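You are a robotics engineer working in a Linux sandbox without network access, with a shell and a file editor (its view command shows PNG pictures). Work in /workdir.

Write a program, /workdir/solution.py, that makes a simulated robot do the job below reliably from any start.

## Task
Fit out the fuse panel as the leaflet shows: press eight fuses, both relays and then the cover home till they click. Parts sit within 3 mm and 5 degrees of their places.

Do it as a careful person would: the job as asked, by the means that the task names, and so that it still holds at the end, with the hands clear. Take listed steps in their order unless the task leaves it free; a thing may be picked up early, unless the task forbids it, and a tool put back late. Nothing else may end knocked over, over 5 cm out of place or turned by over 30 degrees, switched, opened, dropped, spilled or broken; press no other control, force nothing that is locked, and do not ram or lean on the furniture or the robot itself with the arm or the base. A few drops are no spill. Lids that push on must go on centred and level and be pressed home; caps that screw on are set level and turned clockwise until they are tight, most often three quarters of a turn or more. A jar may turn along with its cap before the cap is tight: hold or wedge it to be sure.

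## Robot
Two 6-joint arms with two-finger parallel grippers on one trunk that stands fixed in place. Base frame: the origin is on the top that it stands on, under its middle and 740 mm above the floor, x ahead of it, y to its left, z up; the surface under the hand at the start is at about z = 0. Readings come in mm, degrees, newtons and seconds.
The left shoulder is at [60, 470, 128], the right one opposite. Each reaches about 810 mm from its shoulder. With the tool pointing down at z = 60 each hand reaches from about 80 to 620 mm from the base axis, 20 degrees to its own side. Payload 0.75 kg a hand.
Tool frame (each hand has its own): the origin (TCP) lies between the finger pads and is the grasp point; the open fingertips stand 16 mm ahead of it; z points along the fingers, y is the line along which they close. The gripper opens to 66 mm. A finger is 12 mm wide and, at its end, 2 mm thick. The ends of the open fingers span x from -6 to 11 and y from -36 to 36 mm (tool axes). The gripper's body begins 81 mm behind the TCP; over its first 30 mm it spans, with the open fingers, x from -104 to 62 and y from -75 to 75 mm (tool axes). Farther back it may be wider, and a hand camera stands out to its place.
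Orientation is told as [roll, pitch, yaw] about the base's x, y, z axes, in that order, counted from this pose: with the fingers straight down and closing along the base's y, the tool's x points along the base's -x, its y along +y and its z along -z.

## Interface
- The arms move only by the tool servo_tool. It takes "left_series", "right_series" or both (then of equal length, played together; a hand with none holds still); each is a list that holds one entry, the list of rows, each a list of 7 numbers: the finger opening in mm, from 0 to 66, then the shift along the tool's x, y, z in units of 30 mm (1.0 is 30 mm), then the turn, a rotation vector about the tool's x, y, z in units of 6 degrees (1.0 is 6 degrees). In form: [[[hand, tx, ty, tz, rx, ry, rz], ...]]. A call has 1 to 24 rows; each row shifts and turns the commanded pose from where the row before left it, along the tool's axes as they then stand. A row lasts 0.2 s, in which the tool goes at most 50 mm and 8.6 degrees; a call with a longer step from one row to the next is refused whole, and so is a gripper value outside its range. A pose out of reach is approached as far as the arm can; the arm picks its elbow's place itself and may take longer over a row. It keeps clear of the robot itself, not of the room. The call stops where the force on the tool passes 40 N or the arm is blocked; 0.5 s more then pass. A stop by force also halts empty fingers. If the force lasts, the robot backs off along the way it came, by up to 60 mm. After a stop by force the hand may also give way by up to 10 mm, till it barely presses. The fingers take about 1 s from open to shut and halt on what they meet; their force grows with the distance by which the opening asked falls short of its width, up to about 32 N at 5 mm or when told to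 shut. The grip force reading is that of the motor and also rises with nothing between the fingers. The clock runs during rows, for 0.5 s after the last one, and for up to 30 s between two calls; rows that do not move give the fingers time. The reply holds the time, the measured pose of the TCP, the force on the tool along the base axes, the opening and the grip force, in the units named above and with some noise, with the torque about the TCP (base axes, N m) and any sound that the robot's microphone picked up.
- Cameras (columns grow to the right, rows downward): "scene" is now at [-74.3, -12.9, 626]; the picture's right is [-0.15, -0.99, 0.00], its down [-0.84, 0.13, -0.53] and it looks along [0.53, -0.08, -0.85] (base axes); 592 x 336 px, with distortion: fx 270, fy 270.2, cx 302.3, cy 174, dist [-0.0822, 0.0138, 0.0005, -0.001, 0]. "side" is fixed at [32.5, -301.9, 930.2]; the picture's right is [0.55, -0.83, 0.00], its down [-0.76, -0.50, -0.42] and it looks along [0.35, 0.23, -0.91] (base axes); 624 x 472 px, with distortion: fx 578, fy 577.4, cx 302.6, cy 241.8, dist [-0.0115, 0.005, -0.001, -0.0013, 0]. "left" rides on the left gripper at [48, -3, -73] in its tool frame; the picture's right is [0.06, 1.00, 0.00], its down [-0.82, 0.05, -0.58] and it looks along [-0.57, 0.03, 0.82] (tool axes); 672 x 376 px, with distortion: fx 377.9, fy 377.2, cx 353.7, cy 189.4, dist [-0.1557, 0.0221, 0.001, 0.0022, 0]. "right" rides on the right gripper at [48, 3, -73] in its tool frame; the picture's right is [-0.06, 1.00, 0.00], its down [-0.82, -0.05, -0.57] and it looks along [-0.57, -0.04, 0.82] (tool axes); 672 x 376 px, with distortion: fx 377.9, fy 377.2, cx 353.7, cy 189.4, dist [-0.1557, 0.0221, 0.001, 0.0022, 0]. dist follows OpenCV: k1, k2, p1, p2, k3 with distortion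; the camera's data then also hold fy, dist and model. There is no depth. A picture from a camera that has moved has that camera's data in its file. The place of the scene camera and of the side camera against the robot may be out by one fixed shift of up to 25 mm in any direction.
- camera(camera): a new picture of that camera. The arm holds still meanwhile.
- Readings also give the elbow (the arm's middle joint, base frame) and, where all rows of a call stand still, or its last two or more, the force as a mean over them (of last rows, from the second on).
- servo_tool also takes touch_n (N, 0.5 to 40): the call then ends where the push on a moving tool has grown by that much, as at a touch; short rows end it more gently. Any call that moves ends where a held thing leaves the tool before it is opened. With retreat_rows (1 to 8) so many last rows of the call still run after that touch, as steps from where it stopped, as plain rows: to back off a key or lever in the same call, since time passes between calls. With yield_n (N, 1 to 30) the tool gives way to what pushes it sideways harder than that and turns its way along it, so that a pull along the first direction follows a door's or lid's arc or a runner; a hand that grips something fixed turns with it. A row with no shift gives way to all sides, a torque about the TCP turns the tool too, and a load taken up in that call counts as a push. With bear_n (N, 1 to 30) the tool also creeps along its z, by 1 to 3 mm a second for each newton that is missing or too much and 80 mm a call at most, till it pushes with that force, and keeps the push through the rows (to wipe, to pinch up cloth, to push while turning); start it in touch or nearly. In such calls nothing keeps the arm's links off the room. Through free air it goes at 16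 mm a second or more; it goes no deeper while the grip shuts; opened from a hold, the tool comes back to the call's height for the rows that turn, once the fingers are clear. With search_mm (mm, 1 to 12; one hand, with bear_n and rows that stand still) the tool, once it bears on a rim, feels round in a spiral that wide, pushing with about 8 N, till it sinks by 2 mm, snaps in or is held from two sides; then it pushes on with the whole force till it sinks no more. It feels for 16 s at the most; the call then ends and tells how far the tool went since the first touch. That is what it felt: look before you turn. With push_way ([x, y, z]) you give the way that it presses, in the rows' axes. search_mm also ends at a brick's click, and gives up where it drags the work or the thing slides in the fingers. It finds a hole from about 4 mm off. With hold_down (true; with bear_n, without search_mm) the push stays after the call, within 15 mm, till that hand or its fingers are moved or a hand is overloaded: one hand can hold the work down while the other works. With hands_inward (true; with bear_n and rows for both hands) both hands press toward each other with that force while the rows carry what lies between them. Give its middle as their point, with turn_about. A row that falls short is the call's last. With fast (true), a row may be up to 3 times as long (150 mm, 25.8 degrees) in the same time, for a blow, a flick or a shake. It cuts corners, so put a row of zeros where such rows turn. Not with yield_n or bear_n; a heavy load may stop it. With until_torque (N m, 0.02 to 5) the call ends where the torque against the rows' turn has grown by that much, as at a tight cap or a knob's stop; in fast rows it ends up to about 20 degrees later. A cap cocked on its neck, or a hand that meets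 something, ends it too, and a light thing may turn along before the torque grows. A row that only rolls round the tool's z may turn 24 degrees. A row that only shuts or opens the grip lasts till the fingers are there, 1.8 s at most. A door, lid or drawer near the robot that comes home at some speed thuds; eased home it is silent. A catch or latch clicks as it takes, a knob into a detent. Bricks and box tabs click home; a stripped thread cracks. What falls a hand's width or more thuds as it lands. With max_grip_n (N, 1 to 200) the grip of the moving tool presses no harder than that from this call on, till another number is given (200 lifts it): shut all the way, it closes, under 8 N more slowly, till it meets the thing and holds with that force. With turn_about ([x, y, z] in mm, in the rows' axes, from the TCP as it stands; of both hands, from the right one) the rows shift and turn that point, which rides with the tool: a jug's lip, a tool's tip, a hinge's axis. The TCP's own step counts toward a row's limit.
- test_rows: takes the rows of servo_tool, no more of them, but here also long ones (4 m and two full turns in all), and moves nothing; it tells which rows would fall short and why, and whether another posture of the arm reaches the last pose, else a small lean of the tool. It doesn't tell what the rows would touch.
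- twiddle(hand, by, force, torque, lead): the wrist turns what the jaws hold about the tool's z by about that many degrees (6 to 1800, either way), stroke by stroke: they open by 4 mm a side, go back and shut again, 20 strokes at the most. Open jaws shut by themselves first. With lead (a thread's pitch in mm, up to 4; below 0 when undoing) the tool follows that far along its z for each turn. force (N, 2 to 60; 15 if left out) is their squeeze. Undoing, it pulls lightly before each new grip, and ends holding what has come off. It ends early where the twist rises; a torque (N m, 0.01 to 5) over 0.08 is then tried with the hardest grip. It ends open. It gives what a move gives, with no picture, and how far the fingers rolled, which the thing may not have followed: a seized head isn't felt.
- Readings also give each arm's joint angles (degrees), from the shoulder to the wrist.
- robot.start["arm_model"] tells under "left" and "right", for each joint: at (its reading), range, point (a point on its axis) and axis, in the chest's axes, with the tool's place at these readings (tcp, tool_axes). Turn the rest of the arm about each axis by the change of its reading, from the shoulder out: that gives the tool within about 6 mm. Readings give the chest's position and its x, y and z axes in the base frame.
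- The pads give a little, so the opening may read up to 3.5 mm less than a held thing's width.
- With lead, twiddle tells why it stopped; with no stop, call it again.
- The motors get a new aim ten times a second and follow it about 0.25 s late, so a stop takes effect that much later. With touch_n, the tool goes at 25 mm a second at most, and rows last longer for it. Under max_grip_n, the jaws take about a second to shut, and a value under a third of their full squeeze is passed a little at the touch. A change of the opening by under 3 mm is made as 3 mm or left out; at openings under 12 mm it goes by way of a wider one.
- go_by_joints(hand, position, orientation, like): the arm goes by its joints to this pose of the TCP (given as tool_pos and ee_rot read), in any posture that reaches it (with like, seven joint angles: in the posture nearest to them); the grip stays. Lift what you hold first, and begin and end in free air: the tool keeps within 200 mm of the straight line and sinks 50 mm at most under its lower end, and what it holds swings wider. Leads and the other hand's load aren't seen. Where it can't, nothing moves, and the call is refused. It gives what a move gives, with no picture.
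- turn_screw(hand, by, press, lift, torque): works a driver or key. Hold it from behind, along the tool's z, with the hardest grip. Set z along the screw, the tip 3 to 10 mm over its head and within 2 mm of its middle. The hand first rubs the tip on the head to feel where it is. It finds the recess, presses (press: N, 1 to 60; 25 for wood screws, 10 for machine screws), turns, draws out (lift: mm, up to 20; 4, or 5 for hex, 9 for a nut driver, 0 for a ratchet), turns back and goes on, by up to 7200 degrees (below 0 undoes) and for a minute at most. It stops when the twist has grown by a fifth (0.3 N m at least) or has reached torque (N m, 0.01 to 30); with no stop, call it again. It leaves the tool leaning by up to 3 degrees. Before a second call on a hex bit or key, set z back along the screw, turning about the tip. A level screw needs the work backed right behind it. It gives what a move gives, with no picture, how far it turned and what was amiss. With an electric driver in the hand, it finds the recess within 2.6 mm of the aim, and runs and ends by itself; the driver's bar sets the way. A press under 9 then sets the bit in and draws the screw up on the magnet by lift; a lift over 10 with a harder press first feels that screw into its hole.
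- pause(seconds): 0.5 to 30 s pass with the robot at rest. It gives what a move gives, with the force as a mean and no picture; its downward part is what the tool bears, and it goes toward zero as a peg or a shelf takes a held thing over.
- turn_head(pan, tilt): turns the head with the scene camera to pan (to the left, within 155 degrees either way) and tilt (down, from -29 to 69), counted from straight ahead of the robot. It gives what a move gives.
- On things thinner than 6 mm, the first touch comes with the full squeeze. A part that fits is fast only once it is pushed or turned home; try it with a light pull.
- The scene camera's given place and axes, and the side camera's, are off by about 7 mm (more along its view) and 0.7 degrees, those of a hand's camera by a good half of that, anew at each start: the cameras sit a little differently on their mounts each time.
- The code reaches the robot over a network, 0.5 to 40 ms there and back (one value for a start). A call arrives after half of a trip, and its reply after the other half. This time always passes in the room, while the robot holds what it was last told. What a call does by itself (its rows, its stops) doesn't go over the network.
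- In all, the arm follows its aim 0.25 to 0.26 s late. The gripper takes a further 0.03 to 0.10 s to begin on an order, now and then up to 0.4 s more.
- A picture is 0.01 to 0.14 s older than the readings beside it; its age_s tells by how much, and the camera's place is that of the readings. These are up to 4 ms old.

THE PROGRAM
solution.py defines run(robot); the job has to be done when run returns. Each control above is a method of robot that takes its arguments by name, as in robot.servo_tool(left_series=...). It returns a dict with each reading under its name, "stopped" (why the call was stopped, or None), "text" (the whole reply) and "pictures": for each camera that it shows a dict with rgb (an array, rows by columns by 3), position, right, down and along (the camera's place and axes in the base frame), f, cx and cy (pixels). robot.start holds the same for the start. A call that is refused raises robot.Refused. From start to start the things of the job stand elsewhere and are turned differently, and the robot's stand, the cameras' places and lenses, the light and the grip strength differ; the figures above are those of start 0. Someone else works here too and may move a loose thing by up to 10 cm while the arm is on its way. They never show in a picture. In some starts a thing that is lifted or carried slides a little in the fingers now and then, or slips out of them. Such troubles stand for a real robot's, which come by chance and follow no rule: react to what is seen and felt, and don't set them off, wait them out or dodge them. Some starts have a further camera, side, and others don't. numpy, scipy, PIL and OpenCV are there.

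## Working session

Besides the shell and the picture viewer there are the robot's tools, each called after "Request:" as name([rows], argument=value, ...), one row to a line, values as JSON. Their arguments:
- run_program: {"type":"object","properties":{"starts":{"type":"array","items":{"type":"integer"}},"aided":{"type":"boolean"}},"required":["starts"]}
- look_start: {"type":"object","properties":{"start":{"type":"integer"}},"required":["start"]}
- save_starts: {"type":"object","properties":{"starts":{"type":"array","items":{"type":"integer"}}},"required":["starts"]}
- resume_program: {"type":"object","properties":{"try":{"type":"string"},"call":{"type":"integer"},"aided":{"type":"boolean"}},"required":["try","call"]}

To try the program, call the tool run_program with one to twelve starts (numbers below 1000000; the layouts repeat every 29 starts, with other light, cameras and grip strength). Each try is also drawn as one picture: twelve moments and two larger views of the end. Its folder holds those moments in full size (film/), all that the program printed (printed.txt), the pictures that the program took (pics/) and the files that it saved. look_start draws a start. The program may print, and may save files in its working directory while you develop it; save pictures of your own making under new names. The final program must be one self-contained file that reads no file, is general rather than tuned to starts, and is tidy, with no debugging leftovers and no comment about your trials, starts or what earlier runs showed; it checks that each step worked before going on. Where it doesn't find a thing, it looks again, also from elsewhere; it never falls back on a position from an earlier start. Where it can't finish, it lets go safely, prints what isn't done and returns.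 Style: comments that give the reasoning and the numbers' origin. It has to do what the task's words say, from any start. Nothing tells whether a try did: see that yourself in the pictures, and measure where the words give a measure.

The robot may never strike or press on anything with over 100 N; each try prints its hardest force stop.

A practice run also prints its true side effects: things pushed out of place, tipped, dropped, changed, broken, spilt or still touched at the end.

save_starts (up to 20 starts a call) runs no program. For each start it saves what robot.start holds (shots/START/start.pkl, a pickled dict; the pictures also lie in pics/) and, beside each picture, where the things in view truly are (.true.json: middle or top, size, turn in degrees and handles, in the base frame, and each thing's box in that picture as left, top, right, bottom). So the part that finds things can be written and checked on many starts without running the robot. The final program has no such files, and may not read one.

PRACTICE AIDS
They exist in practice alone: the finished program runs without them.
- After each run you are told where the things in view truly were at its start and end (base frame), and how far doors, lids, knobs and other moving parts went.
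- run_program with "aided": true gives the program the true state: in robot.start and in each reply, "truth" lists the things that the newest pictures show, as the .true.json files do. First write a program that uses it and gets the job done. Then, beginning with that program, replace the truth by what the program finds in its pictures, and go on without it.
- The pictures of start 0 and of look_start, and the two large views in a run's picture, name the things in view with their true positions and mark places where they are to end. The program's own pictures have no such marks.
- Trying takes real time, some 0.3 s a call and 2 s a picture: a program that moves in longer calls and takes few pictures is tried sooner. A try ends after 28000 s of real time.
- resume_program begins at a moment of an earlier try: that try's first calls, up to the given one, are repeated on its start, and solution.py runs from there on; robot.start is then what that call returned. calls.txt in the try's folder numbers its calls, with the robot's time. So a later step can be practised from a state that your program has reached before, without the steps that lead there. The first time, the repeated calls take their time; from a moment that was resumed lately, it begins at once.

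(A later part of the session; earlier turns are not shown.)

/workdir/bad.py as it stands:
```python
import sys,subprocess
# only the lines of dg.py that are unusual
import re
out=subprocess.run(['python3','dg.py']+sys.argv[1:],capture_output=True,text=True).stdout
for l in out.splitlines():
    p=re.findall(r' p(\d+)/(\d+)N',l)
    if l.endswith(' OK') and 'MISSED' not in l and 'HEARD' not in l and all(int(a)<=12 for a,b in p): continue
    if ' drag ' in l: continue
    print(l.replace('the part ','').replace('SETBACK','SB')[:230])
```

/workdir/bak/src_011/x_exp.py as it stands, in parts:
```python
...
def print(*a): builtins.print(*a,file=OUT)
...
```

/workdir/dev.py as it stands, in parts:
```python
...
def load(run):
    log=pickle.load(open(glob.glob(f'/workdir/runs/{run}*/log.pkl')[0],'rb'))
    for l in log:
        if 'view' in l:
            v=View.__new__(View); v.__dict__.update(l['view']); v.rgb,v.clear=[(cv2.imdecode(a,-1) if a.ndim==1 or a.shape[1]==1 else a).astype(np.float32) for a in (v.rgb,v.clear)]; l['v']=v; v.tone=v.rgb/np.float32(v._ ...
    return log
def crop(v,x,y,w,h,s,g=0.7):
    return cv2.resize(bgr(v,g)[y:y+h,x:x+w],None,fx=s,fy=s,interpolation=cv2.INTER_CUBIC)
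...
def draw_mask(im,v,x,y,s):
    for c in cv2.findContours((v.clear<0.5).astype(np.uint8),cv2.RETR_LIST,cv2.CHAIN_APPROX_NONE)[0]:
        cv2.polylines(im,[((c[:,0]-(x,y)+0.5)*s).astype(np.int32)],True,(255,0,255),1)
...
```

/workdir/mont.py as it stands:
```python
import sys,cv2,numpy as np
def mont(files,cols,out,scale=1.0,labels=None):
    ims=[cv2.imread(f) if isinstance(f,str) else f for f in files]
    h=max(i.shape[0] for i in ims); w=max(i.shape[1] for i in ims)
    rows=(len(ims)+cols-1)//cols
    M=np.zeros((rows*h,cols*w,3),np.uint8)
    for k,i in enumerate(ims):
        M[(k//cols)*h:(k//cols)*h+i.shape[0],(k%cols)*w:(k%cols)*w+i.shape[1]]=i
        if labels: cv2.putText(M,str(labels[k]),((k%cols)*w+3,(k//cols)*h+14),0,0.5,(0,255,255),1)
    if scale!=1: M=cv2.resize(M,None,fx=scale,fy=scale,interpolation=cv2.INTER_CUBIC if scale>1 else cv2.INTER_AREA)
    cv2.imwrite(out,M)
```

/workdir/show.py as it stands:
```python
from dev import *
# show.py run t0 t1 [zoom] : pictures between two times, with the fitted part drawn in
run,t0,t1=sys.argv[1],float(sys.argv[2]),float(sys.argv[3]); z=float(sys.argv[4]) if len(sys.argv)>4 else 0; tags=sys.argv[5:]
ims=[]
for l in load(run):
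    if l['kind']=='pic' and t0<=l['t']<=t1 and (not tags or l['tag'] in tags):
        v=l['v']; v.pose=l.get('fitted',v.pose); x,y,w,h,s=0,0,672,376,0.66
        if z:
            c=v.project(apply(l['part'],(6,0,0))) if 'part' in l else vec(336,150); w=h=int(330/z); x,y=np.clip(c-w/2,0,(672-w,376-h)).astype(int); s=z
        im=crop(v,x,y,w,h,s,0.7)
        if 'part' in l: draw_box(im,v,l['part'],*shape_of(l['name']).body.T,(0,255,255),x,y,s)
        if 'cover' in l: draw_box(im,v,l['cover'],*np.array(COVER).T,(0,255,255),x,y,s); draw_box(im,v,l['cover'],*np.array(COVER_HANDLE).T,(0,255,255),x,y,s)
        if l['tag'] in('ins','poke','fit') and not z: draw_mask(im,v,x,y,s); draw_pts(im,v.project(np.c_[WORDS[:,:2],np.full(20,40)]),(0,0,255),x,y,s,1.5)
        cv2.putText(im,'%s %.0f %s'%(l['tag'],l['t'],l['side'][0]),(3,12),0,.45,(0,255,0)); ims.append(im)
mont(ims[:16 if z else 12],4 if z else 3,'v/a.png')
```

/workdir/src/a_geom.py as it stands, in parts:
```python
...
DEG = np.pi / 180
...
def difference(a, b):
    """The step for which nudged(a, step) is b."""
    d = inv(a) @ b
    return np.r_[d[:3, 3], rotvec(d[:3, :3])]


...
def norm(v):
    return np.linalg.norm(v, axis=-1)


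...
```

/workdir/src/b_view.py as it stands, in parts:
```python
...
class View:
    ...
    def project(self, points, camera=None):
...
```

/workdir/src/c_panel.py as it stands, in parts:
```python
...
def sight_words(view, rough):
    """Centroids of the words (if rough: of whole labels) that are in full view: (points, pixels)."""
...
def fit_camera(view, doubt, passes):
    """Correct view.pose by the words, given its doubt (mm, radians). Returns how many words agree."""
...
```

```bash
cd /workdir && python3 bad.py 019 | cut -c1-210
```

```text
== runs/019_start1
432 blu Fr(l-15) s0.9/-1.1 Tr45 g+0.7,-0.2 w6:0.7 w3:0.8 h-1.2
452 SB has slid in the fingers
823 rel Tr45 g+0.0,-0.1 w3:0.2 w3:1.2 h-0.4 d[-1.0,-0.8]>[1.1,0.3]8.4 p6/18N MISSED w3:0.6 h-0.6 d[-0.7,0.3]>[0.5,0.5]8.8 p6/16N MISSED w3:0.1 h-0.8 d[-0.4,-0.5]>[0.3,0.6]7.2 p15/27N w4:0.7 h-1.0 OK
942 rel Fl Tr45 g-0.2,+0.9 w11:0.4 w11:0.5 h-0.0 d[0.5,-0.3]>[-0.0,0.7]4.5 p15/28N w11:0.4 h-0.0 OK
 w4:1.3 w4:0.3 w4:0.1 d[-0.3,1.6]>[1.3,-0.6]10.1 p18/33N MISSED w4:0.3 w4:0.3 w4:0.2 d[-0.5,0.7]>[0.2,-1.0]9.9 p21/34N MISSED w4:0.4 w4:0.3 w4:0.1 d[0.0,0.1]>[0.5,-1.0]10.2 p18/34N MISSED
1062 SB the cover does not click
1103 STOPPED stopped in row 1 (right hand): the held thing left the tool; the commanded pose
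1103 SB stopped in row 1 (right hand): the held thing left the tool; the commanded pose is now the measured one
1238 SB no cover is to be seen
1373 SB no cover is to be seen
1508 SB no cover is to be seen
1644 SB no cover is to be seen
1780 SB no cover is to be seen
1915 SB no cover is to be seen
1923 END cpu 103
== runs/019_start15
 Fr Fr Fr Fr Fr s1.4/-0.6
416 SB does not come to lie as it should
 Fr Fr s0.5/4.4
451 SB the fingers landed on something
 Fr Fr Fr Fr Fr
882 SB does not come to lie as it should
1054 rel Tr45 g-0.5,-0.3 w2:0.9 w2:2.2 h0.0 d[-0.4,-0.8]>[0.5,0.0]7.4 p6/16N MISSED w2:0.4 h-0.1 d[0.1,-0.5]>[0.7,1.0]7.7 p6/17N MISSED w0:0.0 h-0.2 d[-0.4,-1.8]>[1.0,0.2]7.4 p6/18N MISSED w0:0.0 h-0.3 d[-1.9,-
1124 SB the pins do not find their slots
1187 rel Fl Tr45 g+0.2,-0.4 w2:1.3 w2:2.5 h-0.0 d[-0.5,1.0]>[0.6,0.8]7.2 p9/19N MISSED w2:0.4 h0.1 d[0.4,0.8]>[0.4,0.3]7.4 p6/16N MISSED w0:0.0 h0.1 d[-0.7,0.7]>[0.9,0.6]7.3 p6/16N MISSED w0:0.0 h0.2 d[-1.4,-0.
1256 SB the pins do not find their slots
1284 rel Tr45 g-0.8,-0.3 w2:1.3 w2:2.6 h-0.1 d[0.1,1.6]>[0.3,-0.4]6.7 p6/16N MISSED w3:2.4 h-0.2 d[-0.3,-0.8]>[0.0,0.5]6.3 p15/27N w3:2.0 h-0.3 OK
1361 rel Fr s1.0/-1.4 Tr45 g-0.1,-0.1 w6:1.2 w6:0.8 h-0.0 d[0.3,-0.0]>[-0.3,0.6]5.5 p15/29N w6:1.5 h-0.5 OK
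 w4:0.5 w4:0.2 w4:0.3 d[0.1,1.0]>[0.7,0.1]2.8 p15/26N RESULT cover
1446 END cpu 85
== runs/019_start16
309 gre Fr Tr45 g-0.7,+0.0 w4:0.4 w4:1.0 h-0.0 d[-0.4,0.6]>[0.3,1.6]5.1 p21/35N w2:0.7 h0.9 w3:0.4 h-0.2
351 SB stands in its socket but has not clicked
 h-0.2 w0:0.0 RESULT poked green 30.0 -27
450 blu Tr45 g+0.8,-0.7 w4:0.5 w3:0.4 h-1.2
475 SB has slid in the fingers
562 red Fr Tr45 g+0.3,-0.6 w3:0.5 w3:0.4 h0.0 d[0.0,-0.1]>[0.1,1.9]5.6 p15/20N w3:1.2 h-0.2 OK
892 rel Fr s0.5/-1.9 Tr45 g-0.2,-0.4 w2:0.5 w2:0.6 h-0.1 d[0.0,-1.7]>[-0.4,0.6]4.5 p15/28N w3:1.1 h-0.7 OK
957 rel Fr(l-15) Tr45 g-1.3,-1.3 w6:0.7 w7:0.4 h-0.1 d[0.1,0.2]>[-0.4,0.6]5.4 p15/25N w6:0.4 h-0.5 OK
 s0.2/-1.1 w3:0.7 w3:0.3 w3:1.6 d[0.4,2.6]>[0.1,-0.1]6.3 p15/23N RESULT cover
1053 END cpu 51
== runs/019_start17
 s0.3/-1.3 w3:0.5 w2:1.0 w2:0.7 d[-0.0,-0.7]>[0.1,-0.3]4.6 p12/27N RESULT cover
1075 END cpu 55
== runs/019_start19
 Fr
393 STOPPED stopped in row 1 (right hand): the force on the tool passed its limit at 40 N (t
393 SB stopped in row 1 (right hand): the force on the tool passed its limit at 40 N (the readings are from after the stop); the commanded pose is no
 Fr
559 STOPPED stopped in row 1 (right hand): the force on the tool passed its limit at 43 N (t
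559 SB stopped in row 1 (right hand): the force on the tool passed its limit at 43 N (the readings are from after the stop); the commanded pose is no
 Fr
578 STOPPED stopped in row 1 (right hand): the force on the tool passed its limit at 44 N (t
578 SB stopped in row 1 (right hand): the force on the tool passed its limit at 44 N (the readings are from after the stop); the commanded pose is no
918 rel Fr s0.2/-1.4 Tr45 g-1.0,-0.7 w2:0.1 w2:1.1 h-0.0 d[-0.1,-0.3]>[0.2,0.5]4.8 p18/32N w3:1.0 h-0.7 OK
986 rel Fr Tr45 s0.8/-1.2 g-0.6,-0.3 w6:0.5 w7:0.6 h-0.0 d[-1.1,-0.1]>[0.3,0.5]6.6 p15/29N w9:0.8 h-0.3 OK
 s1.0/-1.1 w3:0.6 w3:0.9 w3:0.6 d[-0.1,-1.0]>[-1.3,-2.1]8.3 p15/25N RESULT cover
1084 END cpu 56
== runs/019_start21
317 gre Fr Tr45 g-0.4,+0.9 w7:0.6 w4:0.9 h-1.9
347 SB has slid in the fingers
378 gre Tr45 g+0.6,+0.3
395 STOPPED stopped in row 1 (right hand): the held thing left the tool; the commanded pose
395 SB stopped in row 1 (right hand): the held thing left the tool; the commanded pose is now the measured one
449 gre h3.9(0.31) Fr Tr45 g-0.2,-0.0 w7:0.6 w3:1.2 h0.9 d[0.4,2.2]>[0.0,0.7]7.5 p15/30N w4:1.8 h-0.2 OK
646 red Fr Tr45 g+0.0,-0.3 w6:0.7 w2:0.8 h0.0 d[0.6,-0.4]>[0.2,2.0]6.7 p12/19N MISSED w2:0.5 h0.0 d[-0.4,0.3]>[-0.7,1.1]5.5 p15/30N w3:1.4 h-0.5 OK
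 Fr
946 STOPPED stopped in row 1 (right hand): the force on the tool passed its limit at 40 N (t
946 SB stopped in row 1 (right hand): the force on the tool passed its limit at 40 N (the readings are from after the stop); the commanded pose is no
 Fr !pick(0.00 0.0 0.0 p0)
956 SB is no longer there
1072 rel Fr Tr45 s0.8/-2.1 g-0.9,-2.5 w3:1.2 w2:0.8 h0.8 d[1.4,-1.0]>[0.5,0.8]11.3 p6/25N MISSED w0:0.0 h0.7 d[-2.1,-2.7]>[-0.1,0.4]5.4 w3:2.1 h-0.6 OK
1132 rel Fr Tr45 g+0.1,+0.3 w11:1.6 w10:0.5 h-0.4 d[0.5,-1.2]>[0.8,0.5]7.5 p6/19N MISSED w8:0.2 h-0.6 d[-0.7,-0.1]>[-0.2,0.8]6.1 p15/30N w11:1.1 h0.1 OK
 w0:0.0 w3:0.6 w3:0.2 d[-0.2,0.4]>[0.1,-0.7]6.3 p12/25N RESULT cover
1233 END cpu 77
== runs/019_start22
 Fr(l-15) HEARD:thud
308 STOPPED stopped in row 11 (right hand): the held thing left the tool; the commanded pose
308 SB stopped in row 11 (right hand): the held thing left the tool; the commanded pose is now the measured one
382 gre Fr(l-30) s1.0/-1.1 Fr Tr45 g-0.8,+0.7 w7:1.0 w2:0.9 h-0.0 d[0.5,-1.1]>[-0.2,2.1]5.2 p15/17N w4:0.5 h-0.4 OK
 Fr(l15) !pick(0.00 0.0 0.0 p0)
502 SB is no longer there
598 red Tr45 g+0.2,-0.5 w6:0.8 w2:0.1 h-1.8
621 SB has slid in the fingers
706 blu Fr Tr45 g+1.0,-0.6
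725 STOPPED stopped in row 15 (right hand): the held thing left the tool; the commanded pose
725 SB stopped in row 15 (right hand): the held thing left the tool; the commanded pose is now the measured one
 Fr Fr Fr Fr Fr
908 SB does not come to lie as it should
1109 rel Fr Tr45 s1.5/-1.2 g-0.6,-1.5 w3:0.5 w2:2.8 h-0.1 d[0.8,0.2]>[0.7,0.5]9.0 p9/21N MISSED w2:0.6 h-0.1 d[0.6,-0.2]>[0.8,-0.1]8.8 p6/17N MISSED w2:0.1 h-0.0 d[-0.6,-0.5]>[-0.1,0.5]8.4 p6/19N MISSED w2:0.1 
1173 SB the pins do not find their slots
1203 rel Tr45 g+1.2,+0.1 w6:0.4 w2:0.6 h-0.1 d[0.8,0.6]>[0.2,0.2]6.4 p18/34N w4:0.4 h-0.5 OK
1274 rel Fr(l-30) Tr45 g-0.3,+0.9 w11:0.4 w8:0.3 h-0.0 d[1.1,0.6]>[0.1,1.0]5.9 p15/25N w11:0.5 h-0.2 OK
 w4:0.5 w3:0.3 w3:0.3 d[0.2,0.2]>[0.2,-0.1]2.4 p15/28N RESULT cover
1357 END cpu 80
== runs/019_start25
558 blu Fr Tr45 g+2.4,-0.3 w10:0.3 w11:0.2 h0.1 d[0.2,0.4]>[0.1,1.2]4.2 p21/38N w8:0.2 h-0.0 w10:0.4 h-0.1
598 SB stands in its socket but has not clicked
 h-0.0 w0:0.0 RESULT poked blue -17.0 -27
 s1.3/-0.6 w3:0.7 w3:0.3 w3:0.2 d[0.2,0.0]>[0.1,0.7]3.0 p9/22N RESULT cover
1035 END cpu 62
== runs/019_start4
805 rel Fr(l15) Tr45 g-1.1,+0.4 w2:0.3 w4:0.5 h0.6 d[-1.1,0.4]>[0.6,0.7]8.4 p6/22N MISSED w4:0.4 h0.6 d[1.4,-3.2]>[1.4,-1.6]7.8 p6/16N w4:1.4 h-2.4 OK
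877 rel Fr s1.9/-1.5 Tr45 s0.5/-1.0 g-0.9,-2.6 w5:0.1 w8:0.5 h-0.3 d[-0.8,0.2]>[-0.2,0.4]6.5 p15/24N w6:0.4 h-0.0 OK
 w3:0.7 w3:0.1 w3:0.3 d[-1.1,0.7]>[-0.7,-0.2]3.7 p12/32N RESULT cover
968 END cpu 49
== runs/019_start5
 Fr !pick(0.00 0.0 0.0 p0)
381 SB is no longer there
 Fr s1.5/-0.7 Fr Fr Fr Fr
576 SB does not come to lie as it should
 Fr
816 STOPPED stopped in row 1 (right hand): the force on the tool passed its limit at 45 N (t
816 SB stopped in row 1 (right hand): the force on the tool passed its limit at 45 N (the readings are from after the stop); the commanded pose is no
 Fr
833 STOPPED stopped in row 1 (right hand): the force on the tool passed its limit at 45 N (t
833 SB stopped in row 1 (right hand): the force on the tool passed its limit at 45 N (the readings are from after the stop); the commanded pose is no
 Fr s1.3/1.0
852 STOPPED stopped in row 1 (right hand): the force on the tool passed its limit at 52 N (t
852 SB stopped in row 1 (right hand): the force on the tool passed its limit at 52 N (the readings are from after the stop); the commanded pose is no
 Fr
872 STOPPED stopped in row 1 (right hand): the force on the tool passed its limit at 57 N (t
872 SB stopped in row 1 (right hand): the force on the tool passed its limit at 57 N (the readings are from after the stop); the commanded pose is no
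 Fr
889 STOPPED stopped in row 1 (right hand): the force on the tool passed its limit at 46 N (t
889 SB stopped in row 1 (right hand): the force on the tool passed its limit at 46 N (the readings are from after the stop); the commanded pose is no
 Fr
906 STOPPED stopped in row 1 (right hand): the force on the tool passed its limit at 42 N (t
906 SB stopped in row 1 (right hand): the force on the tool passed its limit at 42 N (the readings are from after the stop); the commanded pose is no
 Fr
922 STOPPED stopped in row 1 (right hand): the force on the tool passed its limit at 45 N (t
922 SB stopped in row 1 (right hand): the force on the tool passed its limit at 45 N (the readings are from after the stop); the commanded pose is no
 Fr s1.5/0.8
942 STOPPED stopped in row 1 (right hand): the force on the tool passed its limit at 53 N (t
942 SB stopped in row 1 (right hand): the force on the tool passed its limit at 53 N (the readings are from after the stop); the commanded pose is no
950 END cpu 69
== runs/019_start6
 Fr
293 SB the fingers shut on nothing
485 SB no green is to be seen
675 SB no green is to be seen
865 SB no green is to be seen
1056 SB no green is to be seen
1246 SB no green is to be seen
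1436 SB no green is to be seen
1627 SB no green is to be seen
1634 END cpu 76
== runs/019_start9
 s1.5/-1.3 w2:0.9 w3:0.5 w3:0.2 d[-0.5,-0.3]>[-0.1,-0.2]3.0 p9/28N RESULT cover
1070 END cpu 54
```

```bash
cd /workdir && awk '$1>=797 && $1<=853' runs/019_start5/out.txt | cut -c1-170; python3 - <<'EOF'
from dev import *
for l in load('019_start5'):
    if l['kind']=='mv' and 803<l['t']<818: print(round(l['t'],1),l['tag'],l['hand'][:3,3],l['aimed'][:3,3],l['F'],l['gap'],l['q']/DEG)
EOF
```

```text
797   fix 11 [-0.39  0.33  1.14 -0.04  0.07  0.1 ]
797   head 1.0 [0.28 0.36]
797 RESULT blue -17.0 -27
797 fetch red [-157.8  -262.12    2.46] right gap 31.1 lean 0 -> [110.  -10.    1.7]
808   refit pick [0.88] [ 1.12  0.17  2.21  0.02 -0.04 -0.23]
816 STOPPED stopped in row 1 (right hand): the force on the tool passed its limit at 45 N (t
816 SETBACK stopped in row 1 (right hand): the force on the tool passed its limit at 45 N (the readings are from after the stop); the commanded pose is now the measured o
820 fetch red [-156.68 -261.96    2.46] right gap 31.1 lean 0 -> [110.  -10.    1.7]
826   refit pick [0.88] [-0.03 -0.31  1.85 -0.05 -0.01  0.03]
832   sunk [ 0.54 -0.12  0.48] [ -6.  -10.3  35.6]
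833 STOPPED stopped in row 1 (right hand): the force on the tool passed its limit at 45 N (t
833 SETBACK stopped in row 1 (right hand): the force on the tool passed its limit at 45 N (the readings are from after the stop); the commanded pose is now the measured o
837 fetch red [-156.71 -262.26    2.46] right gap 31.1 lean 0 -> [110.  -10.    1.7]
842   refit pick [0.9] [-0.38  1.01  2.03  0.   -0.02  2.12]
851   sunk [0.9  0.97 0.99] [-0.2  2.1 24.7]
852 STOPPED stopped in row 1 (right hand): the force on the tool passed its limit at 52 N (t
852 SETBACK stopped in row 1 (right hand): the force on the tool passed its limit at 52 N (the readings are from after the stop); the commanded pose is now the measured o
805.8 pick [-114.36 -237.59  119.05] [-157.8  -262.12   46.2 ] [ 4.2  4.2 -0.4] 30.9 [ 49.6  -17.56 127.25  -8.08  71.86  66.78]
808.5 pick [-156.96 -264.08   45.94] [-157.8  -262.12   46.2 ] [ 0.3 -0.7  2.6] 30.9 [ 43.84 -19.52 144.11   2.58  57.5  105.07]
810.2 pick [-158.04 -261.53    3.24] [-157.7  -259.78    5.43] [-0.2  0.3  3.9] 30.9 [ 44.6  -11.95 148.02   2.66  46.09 105.3 ]
810.9 pick [-156.61 -261.89    2.37] [-155.67 -260.82    5.05] [0.4 0.4 3.9] 30.9 [ 44.   -11.84 148.16   3.01  45.56 105.22]
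811.6 pick [-156.42 -261.78    2.07] [-155.76 -260.85    3.87] [-2.9 -1.6 14.4] 30.6 [ 43.98 -11.74 148.14   3.02  45.47 105.29]
812.4 pick [-156.42 -261.78    2.07] [-156.18 -260.86    2.99] [-3.2 -2.1 14.6] 30.4 [ 43.98 -11.74 148.14   3.02  45.47 105.29]
813.1 pick [-156.32 -261.68    1.97] [-156.54 -260.93    2.12] [-5.1 -4.9 21.6] 30.2 [ 43.98 -11.69 148.13   3.02  45.45 105.29]
813.8 pick [-156.32 -261.68    1.97] [-156.96 -261.15    1.35] [-7.3 -7.2 27.4] 30.2 [ 43.98 -11.69 148.13   3.02  45.45 105.29]
814.6 pick [-156.32 -261.68    1.97] [-157.36 -261.39    0.58] [-7.3 -6.4 29. ] 30.2 [ 43.98 -11.69 148.13   3.02  45.45 105.29]
815.3 pick [-156.31 -261.65    1.89] [-157.74 -261.66   -0.19] [-6.1 -5.8 35.4] 30.2 [ 44.01 -11.74 148.2    2.98  45.33 105.35]
816.2 pick [-156.1  -261.53    2.1 ] [-158.12 -261.97   -0.86] [1.3 1.5 3. ] 30.7 [ 43.92 -11.82 148.22   3.08  45.26 105.2 ]
817.0 safe [-156.18 -261.49    1.92] [-156.1  -261.53    2.1 ] [2.6 1.4 0.7] 36.7 [ 43.97 -11.86 148.31   3.05  45.11 105.36]
```

```bash
cd /workdir && python3 show.py 019_start5 795 875 0
```

```text
(no output)
```

View /workdir/v/a.png

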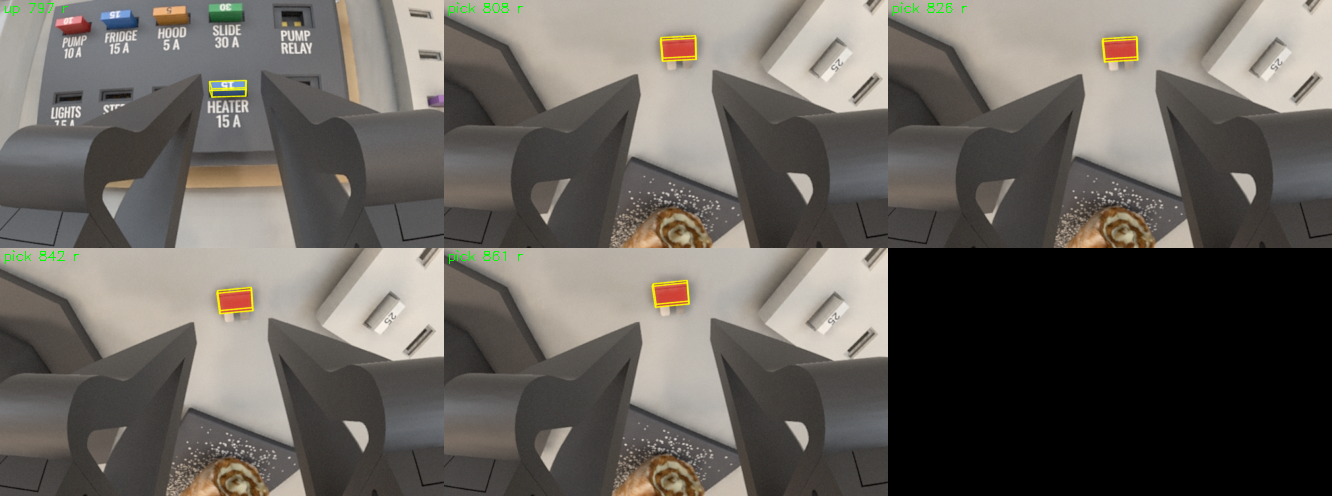

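```bash
cd /workdir && awk '$1>=290 && $1<=460' runs/019_start15/out.txt | grep -E "fetch|examine|sunk|SETB" | cut -c1-130; awk '$1>=450 && $1<=580' runs/019_start5/out.txt | grep -E "fetch|examine|sunk|SETB" | cut -c1-130 | head -24;  awk '$1>=790 && $1<=910' runs/019_start22/out.txt | grep -E "fetch|examine|sunk|SETB" | cut -c1-130 | head -16
```

```text
291   sunk [-0.45  0.55 -0.66] [6.1 4.7 6.6]
311   examine green 1 True [109.8   -8.64   2.46] [0. 0. 1.] 0.74 0.68
311 fetch green [109.8   -8.64   2.46] right gap 31.1 lean 0 -> [110.  -10.    1.7]
324   sunk [ 0.74  0.42 -0.67] [8.4 7.3 0.1]
331   examine green 1 True [107.11 -13.24   2.46] [0. 0. 1.] 0.72 0.09
336   examine green 2 True [106.63 -12.81   2.46] [0. 0. 1.] 0.76 0.84
336 fetch green [106.63 -12.81   2.46] right gap 31.1 lean 0 -> [110.  -10.    1.7]
348   sunk [-0.28 -1.   -0.52] [14.5 14.1 -2. ]
358   examine green 1 True [109.8   -9.38   2.46] [0. 0. 1.] 0.76 0.08
363   examine green 2 True [109.33  -8.85   2.46] [0. 0. 1.] 0.75 0.81
363 fetch green [109.33  -8.85   2.46] right gap 31.1 lean 0 -> [110.  -10.    1.7]
372   sunk [ 0.16  0.44 -0.27] [15.2 16.3 -1.1]
386   examine green 1 True [110.48  -9.54   2.46] [0. 0. 1.] 0.69 0.09
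392   examine green 2 True [110.15  -8.93   2.46] [0. 0. 1.] 0.73 0.8
392 fetch green [110.15  -8.93   2.46] right gap 31.1 lean 0 -> [110.  -10.    1.7]
401   sunk [-1.27 -0.49 -0.57] [15.1 15.9 -1.8]
410   examine green 1 True [110.08  -9.5    2.46] [0. 0. 1.] 0.72 0.08
416   examine green 2 True [109.94  -9.02   2.46] [0. 0. 1.] 0.73 0.81
416 SETBACK the part does not come to lie as it should
420 fetch green [109.94  -9.02   2.46] right gap 31.1 lean 0 -> [110.  -10.    1.7]
429   sunk [-0.73 -0.65 -0.57] [15.3 15.5 -2. ]
436   examine green 1 True [109.75  -9.6    2.46] [0. 0. 1.] 0.73 0.05
441   examine green 2 True [109.32  -8.65   2.46] [0. 0. 1.] 0.73 0.78
441 fetch green [109.32  -8.65   2.46] right gap 31.1 lean 0 -> [110.  -10.    1.7]
451   sunk [0.3  0.46 4.39] [-3.7 -2.8 -1.1]
451 SETBACK the fingers landed on something
452   sunk [ 0.22  0.78 -0.71] [ 2.6  8.  -0.4]
462   examine orange 1 True [-130.28    9.58    2.46] [0. 0. 1.] 0.8 0.0
470   examine orange 2 True [-129.23    9.74    2.46] [0. 0. 1.] 0.82 0.0
476   examine orange 3 True [-129.22    9.74    2.46] [0. 0. 1.] 0.81 0.64
476 fetch orange [-129.22    9.74    2.46] right gap 31.1 lean 0 -> [-130.    10.     1.7]
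486   sunk [-1.   -0.45 -0.79] [-2.3 -4.9  1.7]
496   examine orange 1 True [-131.22   12.49    2.46] [0. 0. 1.] 0.77 0.06
504   examine orange 2 True [-130.92   12.11    2.46] [0. 0. 1.] 0.82 0.06
509   examine orange 3 True [-130.74   12.19    2.46] [0. 0. 1.] 0.8 0.77
509 fetch orange [-130.74   12.19    2.46] right gap 31.1 lean 0 -> [-130.    10.     1.7]
519   sunk [-0.57 -0.6  -0.73] [0.7 3.5 4. ]
529   examine orange 1 True [-129.61   10.16    2.46] [0. 0. 1.] 0.77 0.0
537   examine orange 2 True [-128.96    9.54    2.46] [0. 0. 1.] 0.82 0.0
543   examine orange 3 True [-129.23    9.81    2.46] [0. 0. 1.] 0.8 0.64
543 fetch orange [-129.23    9.81    2.46] right gap 31.1 lean 0 -> [-130.    10.     1.7]
554   sunk [ 0.06 -0.32  0.43] [ 0.  -1.4  2. ]
563   examine orange 1 True [-129.52   10.02    2.46] [0. 0. 1.] 0.76 0.05
570   examine orange 2 True [-128.79    9.98    2.46] [0. 0. 1.] 0.8 0.06
576   examine orange 3 True [-128.76    9.93    2.46] [0. 0. 1.] 0.79 0.74
576 SETBACK the part does not come to lie as it should
810 fetch red [-126.57   -0.34    2.46] right gap 31.1 lean 0 -> [110.  -10.    1.7]
820   sunk [ 0.62  0.07 -0.58] [0.2 2.2 3.4]
832   examine red 1 True [109.89  -7.83   2.46] [0. 0. 1.] 0.75 0.17
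832 fetch red [109.89  -7.83   2.46] right gap 31.1 lean 0 -> [110.  -10.    1.7]
839   sunk [-0.02 -0.66 -0.61] [8.5 8.5 7.9]
847   examine red 1 True [105.97 -12.56   2.46] [0. 0. 1.] 0.78 0.18
847 fetch red [105.97 -12.56   2.46] right gap 31.1 lean 0 -> [110.  -10.    1.7]
856   sunk [-0.1  -0.57 -0.52] [-11.2 -11.6  -0.3]
865   examine red 1 True [110.42  -8.76   2.46] [0. 0. 1.] 0.75 0.18
865 fetch red [110.42  -8.76   2.46] right gap 31.1 lean 0 -> [110.  -10.    1.7]
873   sunk [ 0.11  0.16 -0.32] [13.1 13.4  1.4]
882   examine red 1 True [109.48  -9.46   2.46] [0. 0. 1.] 0.7 0.12
888   examine red 2 True [109.92  -9.03   2.46] [0. 0. 1.] 0.73 0.61
888 fetch red [109.92  -9.03   2.46] right gap 31.1 lean 0 -> [110.  -10.    1.7]
900   sunk [ 0.53 -0.4  -0.52] [2.2 2.1 5.2]
908   examine red 1 True [108.68  -8.85   2.46] [0. 0. 1.] 0.75 0.21
```

```bash
cd /workdir && python3 show.py 019_start15 285 395 0;  awk '$1>=451 && $1<=560' runs/019_start15/out.txt | grep -E "fetch|examine|sunk|SETB|take" | cut -c1-130 | head -12
```

```text
451   sunk [0.3  0.46 4.39] [-3.7 -2.8 -1.1]
451 SETBACK the fingers landed on something
468   examine blue 1 True [119.2   45.08   2.46] [0. 0. 1.] 0.83 0.31
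474   examine blue 2 True [119.21  44.92   2.46] [0. 0. 1.] 0.71 0.39
478   examine green 1 True [109.09  -8.72   2.46] [0. 0. 1.] 0.83 0.34
482   examine green 2 True [109.23  -8.78   2.46] [0. 0. 1.] 0.7 0.75
482 fetch green [109.23  -8.78   2.46] right gap 31.1 lean 0 -> [110.  -10.    1.7]
492   sunk [-1.04  0.18 -0.68] [ 9.6 10.4  6.9]
500   examine green 1 True [110.96 -11.46   2.46] [0. 0. 1.] 0.72 0.07
506   examine green 2 True [110.42 -10.67   2.46] [0. 0. 1.] 0.75 0.77
506 take green [110.42 -10.67   2.46] right 45
513   refit take [0.91] [ 0.06 -0.85 -1.43 -0.2  -0.04 -0.2 ]
```

View /workdir/v/a.png

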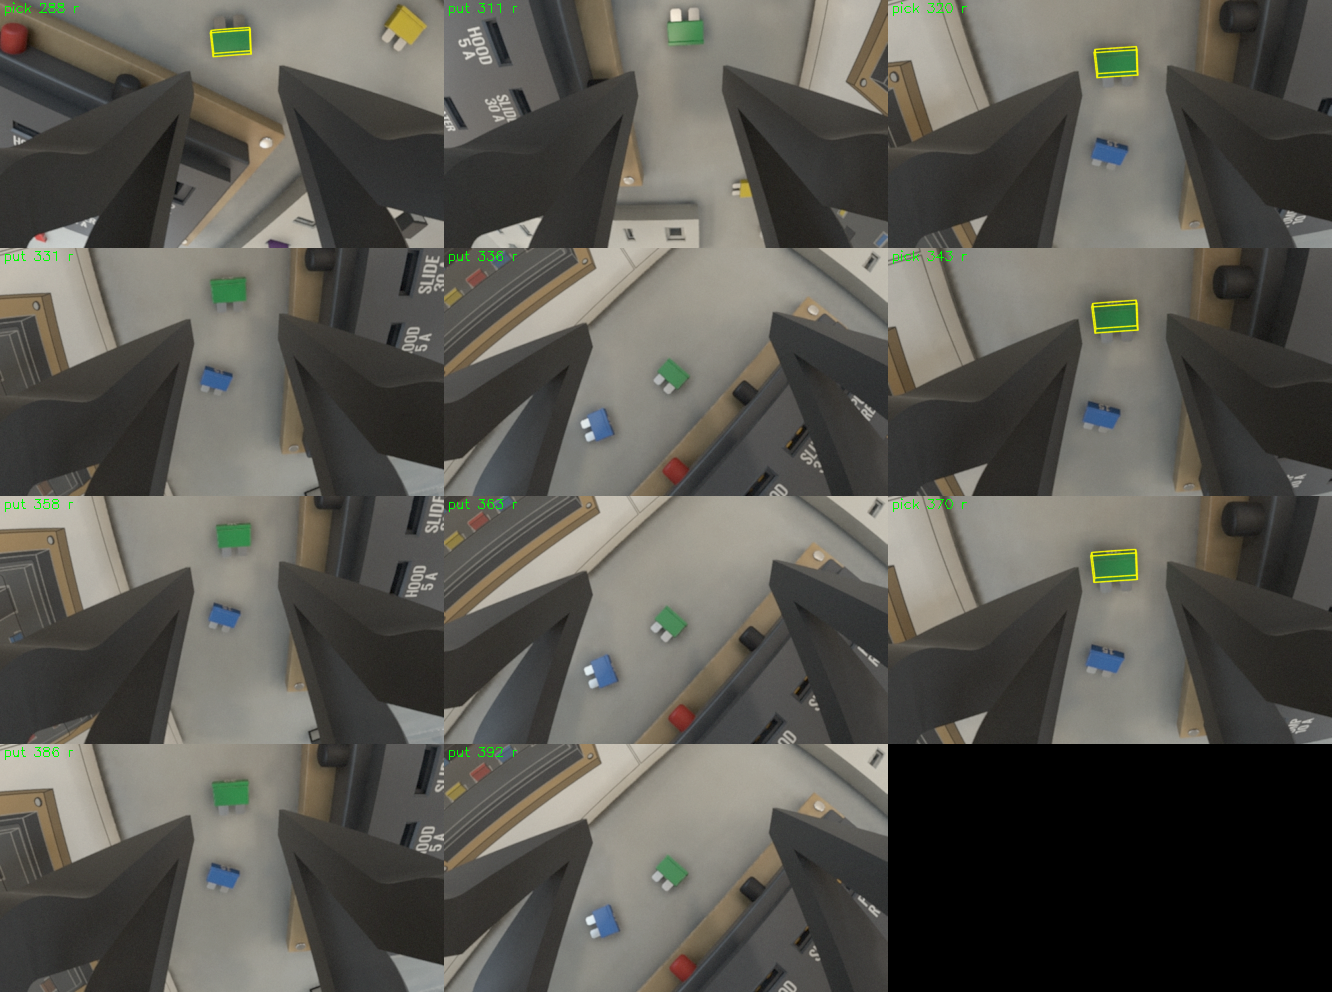

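```bash
cd /workdir && cat > e1.py <<'EOF'
import pickle,glob,numpy as np
np.set_printoptions(precision=1,suppress=True,linewidth=200)
F=[];G=[]
for f in glob.glob('runs/01[89]*/log.pkl'):
    L=[l for l in pickle.load(open(f,'rb')) if l['kind']=='mv']
    for a,b in zip(L,L[1:]):
        if a['side']!=b['side']: continue
        if b['tag'] in('pick','take') and 6<b['hand'][2,3]<50 and b['gap']>25 and b['hand'][2,3]<a['hand'][2,3]+.5: F.append(b['F'])
        if b['tag']=='ins' and 57<b['hand'][2,3]<75 and 16<b['gap']<19 and b['aimed'][2,3]<a['aimed'][2,3]: G.append(b['F'])
for A in (F,G): A=np.array(A); print(len(A),np.percentile(A[:,2],(0,1,10,50,90,99,100)),np.percentile(np.linalg.norm(A[:,:2],axis=1),(50,90,99,100)))
import re
S=[];prev=None
for f in glob.glob('runs/01[89]*/out.txt'):
    for l in open(f):
        n=[float(x) for x in re.findall(r'-?\d+\.?\d*(?:e-?\d+)?',l)]
        if ' refit pick' in l or ' refit take' in l: prev=(n[-4],'take' in l)
        if ' sunk ' in l and prev: S.append((*prev,n[3],n[6])); prev=None
S=np.array(S)
for t in (0,1):
    s=S[S[:,1]==t]; print('take' if t else 'pick',len(s),'dz pic',np.percentile(s[:,0],(1,10,50,90,99)),'miss z',np.percentile(s[:,2],(1,10,50,90,99)),'Fz',np.percentile(s[:,3],(1,10,50,75,90,95,99)))
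    for lo,hi in ((-9,-1.5),(-1.5,-.5),(-.5,.5),(.5,1.5),(1.5,9)):
        k=(s[:,0]>=lo)&(s[:,0]<hi)
        if k.any(): print('   dz',lo,hi,k.sum(),'Fz>9: %.2f'%(s[k,3]>9).mean(),'median Fz %.1f'%np.median(s[k,3]))
EOF
python3 e1.py
```

```text
1161 [-4.9 -1.9  1.7  3.   3.8  5.5 13.3] [ 1.9  8.  21.7 23.6]
1049 [-3.7 -1.7  0.7  2.7  3.6  4.3  4.8] [ 2.1  8.5 11.1 12.7]
pick 264 dz pic [-1.9 -1.   0.4  1.6  3.4] miss z [-2.  -1.  -0.3  0.5  1.4] Fz [-2.7 -1.1  2.6  4.2  8.1 10.6 28.5]
   dz -9 -1.5 7 Fz>9: 0.00 median Fz 2.7
   dz -1.5 -0.5 45 Fz>9: 0.02 median Fz 2.5
   dz -0.5 0.5 96 Fz>9: 0.05 median Fz 2.5
   dz 0.5 1.5 81 Fz>9: 0.11 median Fz 2.7
   dz 1.5 9 35 Fz>9: 0.11 median Fz 3.2
take 236 dz pic [-2.5 -1.9 -0.9  0.   1.5] miss z [-2.3 -1.1 -0.5  0.4  1.4] Fz [-4.7 -2.5  2.4  3.2  4.4  5.5  9.6]
   dz -9 -1.5 51 Fz>9: 0.00 median Fz 2.3
   dz -1.5 -0.5 112 Fz>9: 0.00 median Fz 2.3
   dz -0.5 0.5 59 Fz>9: 0.00 median Fz 2.5
   dz 0.5 1.5 11 Fz>9: 0.18 median Fz 6.5
   dz 1.5 9 3 Fz>9: 0.33 median Fz 5.2
```

```bash
cd /workdir && awk '$1>=1054 && $1<=1125' runs/019_start15/out.txt | grep -E "fix|head|MISS|refit" | cut -c1-130; python3 show.py 019_start15 1070 1125 0 ins
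```

```text
1054   fix 9 [0.4  0.55 0.89 0.52 0.36 0.04]
1054   head 0.87 [0.03 0.33]
1070   refit take [0.98 0.98] [ 2.63  0.99  0.8   0.23 -0.04  1.39]
1076   refit lift [0.59 1.  ] [-0.71 -0.21 -0.03  1.06 -1.03  0.55]
1076   refit lift [0.69 1.  ] [-0.13  0.16 -0.5  -0.62 -1.7  -0.53]
1083   fix 2 [ 0.92  0.21  0.7   0.07  0.13 -0.11]
1089   fix 2 [-0.01  2.19  0.92 -2.38 -0.06  2.9 ]
1089   head 1.0 [0.   0.01]
1094   MISSED 7.2522213528419 [-0.38 -0.75  8.91] [0.5  0.25 0.  ]
1099   fix 2 [-0.23 -0.38 -0.14  0.04 -0.03  0.02]
1099   head 1.0 [-0.01 -0.15]
1106   MISSED 7.541947427818812 [-0.28  0.49  8.18] [1.25 0.   0.  ]
1107   fix 0 [0. 0. 0. 0. 0. 0.]
1107   head 1.0 [-0.01 -0.22]
1115   MISSED 7.315205004135109 [ 2.04 -0.27  7.62] [0.75 0.   0.  ]
1116   fix 0 [0. 0. 0. 0. 0. 0.]
1116   head 1.0 [-0.01 -0.35]
1123   MISSED 7.240996633164357 [1.49 0.29 9.35] [-1.75  0.    0.  ]
```

View /workdir/v/a.png

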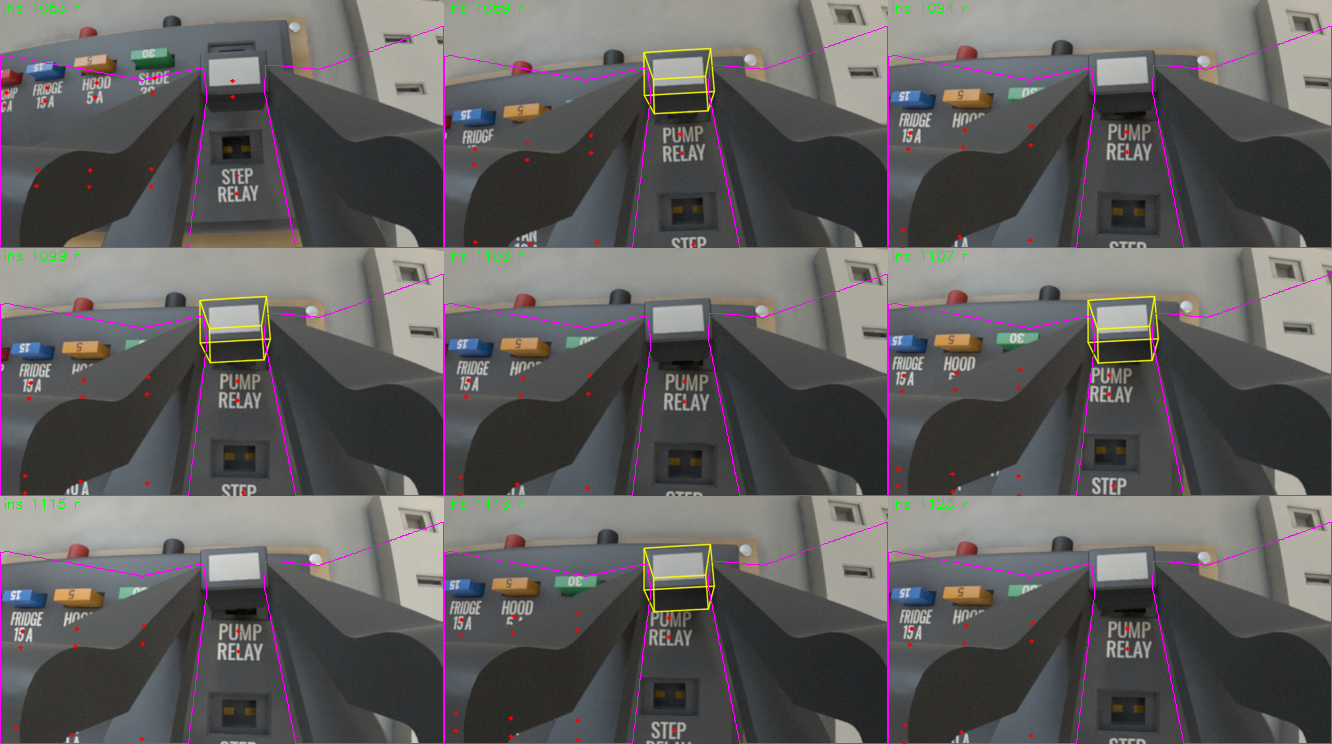

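```bash
cd /workdir && cat > e1.py <<'EOF'
from dev import *
L=[l for l in load('019_start15') if l['kind']=='pic' and 1082<l['t']<1090]
for l in L:
    v=l['v']; before=v.pose
    for doubt,passes in (((1.5,.4*DEG),(False,False)),((4,DEG),(True,True,False,False))):
        v.pose=before
        for k in range(len(passes)):
            v.pose=before; 
            if k: fit_camera(v,doubt,passes[:k])
            P,U=sight_words(v,passes[k]); print(round(l['t']),k,passes[k],difference(before,v.pose)/np.repeat((1,DEG),3),[(tuple(p[:2].round().astype(int).tolist()),(u-v.project(p)).round(1).tolist()) for p,u in zip(P,U)])
v=L[1]['v']; im=crop(v,200,60,300,316,3); draw_mask(im,v,200,60,3); cv2.imwrite('v/a.png',im)
EOF
python3 e1.py
```

```text
1083 0 False [0. 0. 0. 0. 0. 0.] [((-30, -68), [-0.5, 2.8]), ((-39, -67), [-1.2, 1.9])]
1083 1 False [ 0.17 -0.88 -1.36  0.07 -0.02 -0.21] [((-30, -68), [0.1, 1.6]), ((-39, -67), [-0.2, 1.9])]
1083 0 True [0. 0. 0. 0. 0. 0.] [((-35, -68), [-0.9, 5.1])]
1083 1 True [ 0.21 -1.19  0.28  0.15  0.03 -0.01] [((-35, -68), [-0.0, 0.1])]
1083 2 False [ 0.21 -1.19  0.28  0.16  0.03 -0.01] [((-30, -68), [0.2, -0.8]), ((-39, -67), [-0.2, -0.6])]
1083 3 False [ 0.19 -0.87  0.87  0.13 -0.09 -0.55] [((-30, -68), [0.1, -0.0]), ((-39, -67), [-0.1, 0.0])]
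1089 0 False [0. 0. 0. 0. 0. 0.] [((17, -68), [-3.4, 2.2]), ((8, -67), [-1.4, 2.4])]
1089 1 False [ 0.38 -0.52  0.33  0.07  0.1   0.22] [((17, -68), [-1.8, 0.1]), ((8, -67), [0.5, 0.1])]
1089 0 True [0. 0. 0. 0. 0. 0.] [((12, -68), [-2.2, 4.4])]
1089 1 True [ 0.52 -1.02  0.07  0.12  0.06 -0.01] [((12, -68), [-0.1, 0.2])]
1089 2 False [ 0.54 -1.05  0.07  0.12  0.06 -0.01] [((17, -68), [-1.3, -2.0]), ((8, -67), [0.9, -2.0])]
1089 3 False [ 0.74 -0.59  0.62  0.09  0.28  3.79] [((17, -68), [-0.2, -0.0]), ((8, -67), [0.1, -0.0])]
```

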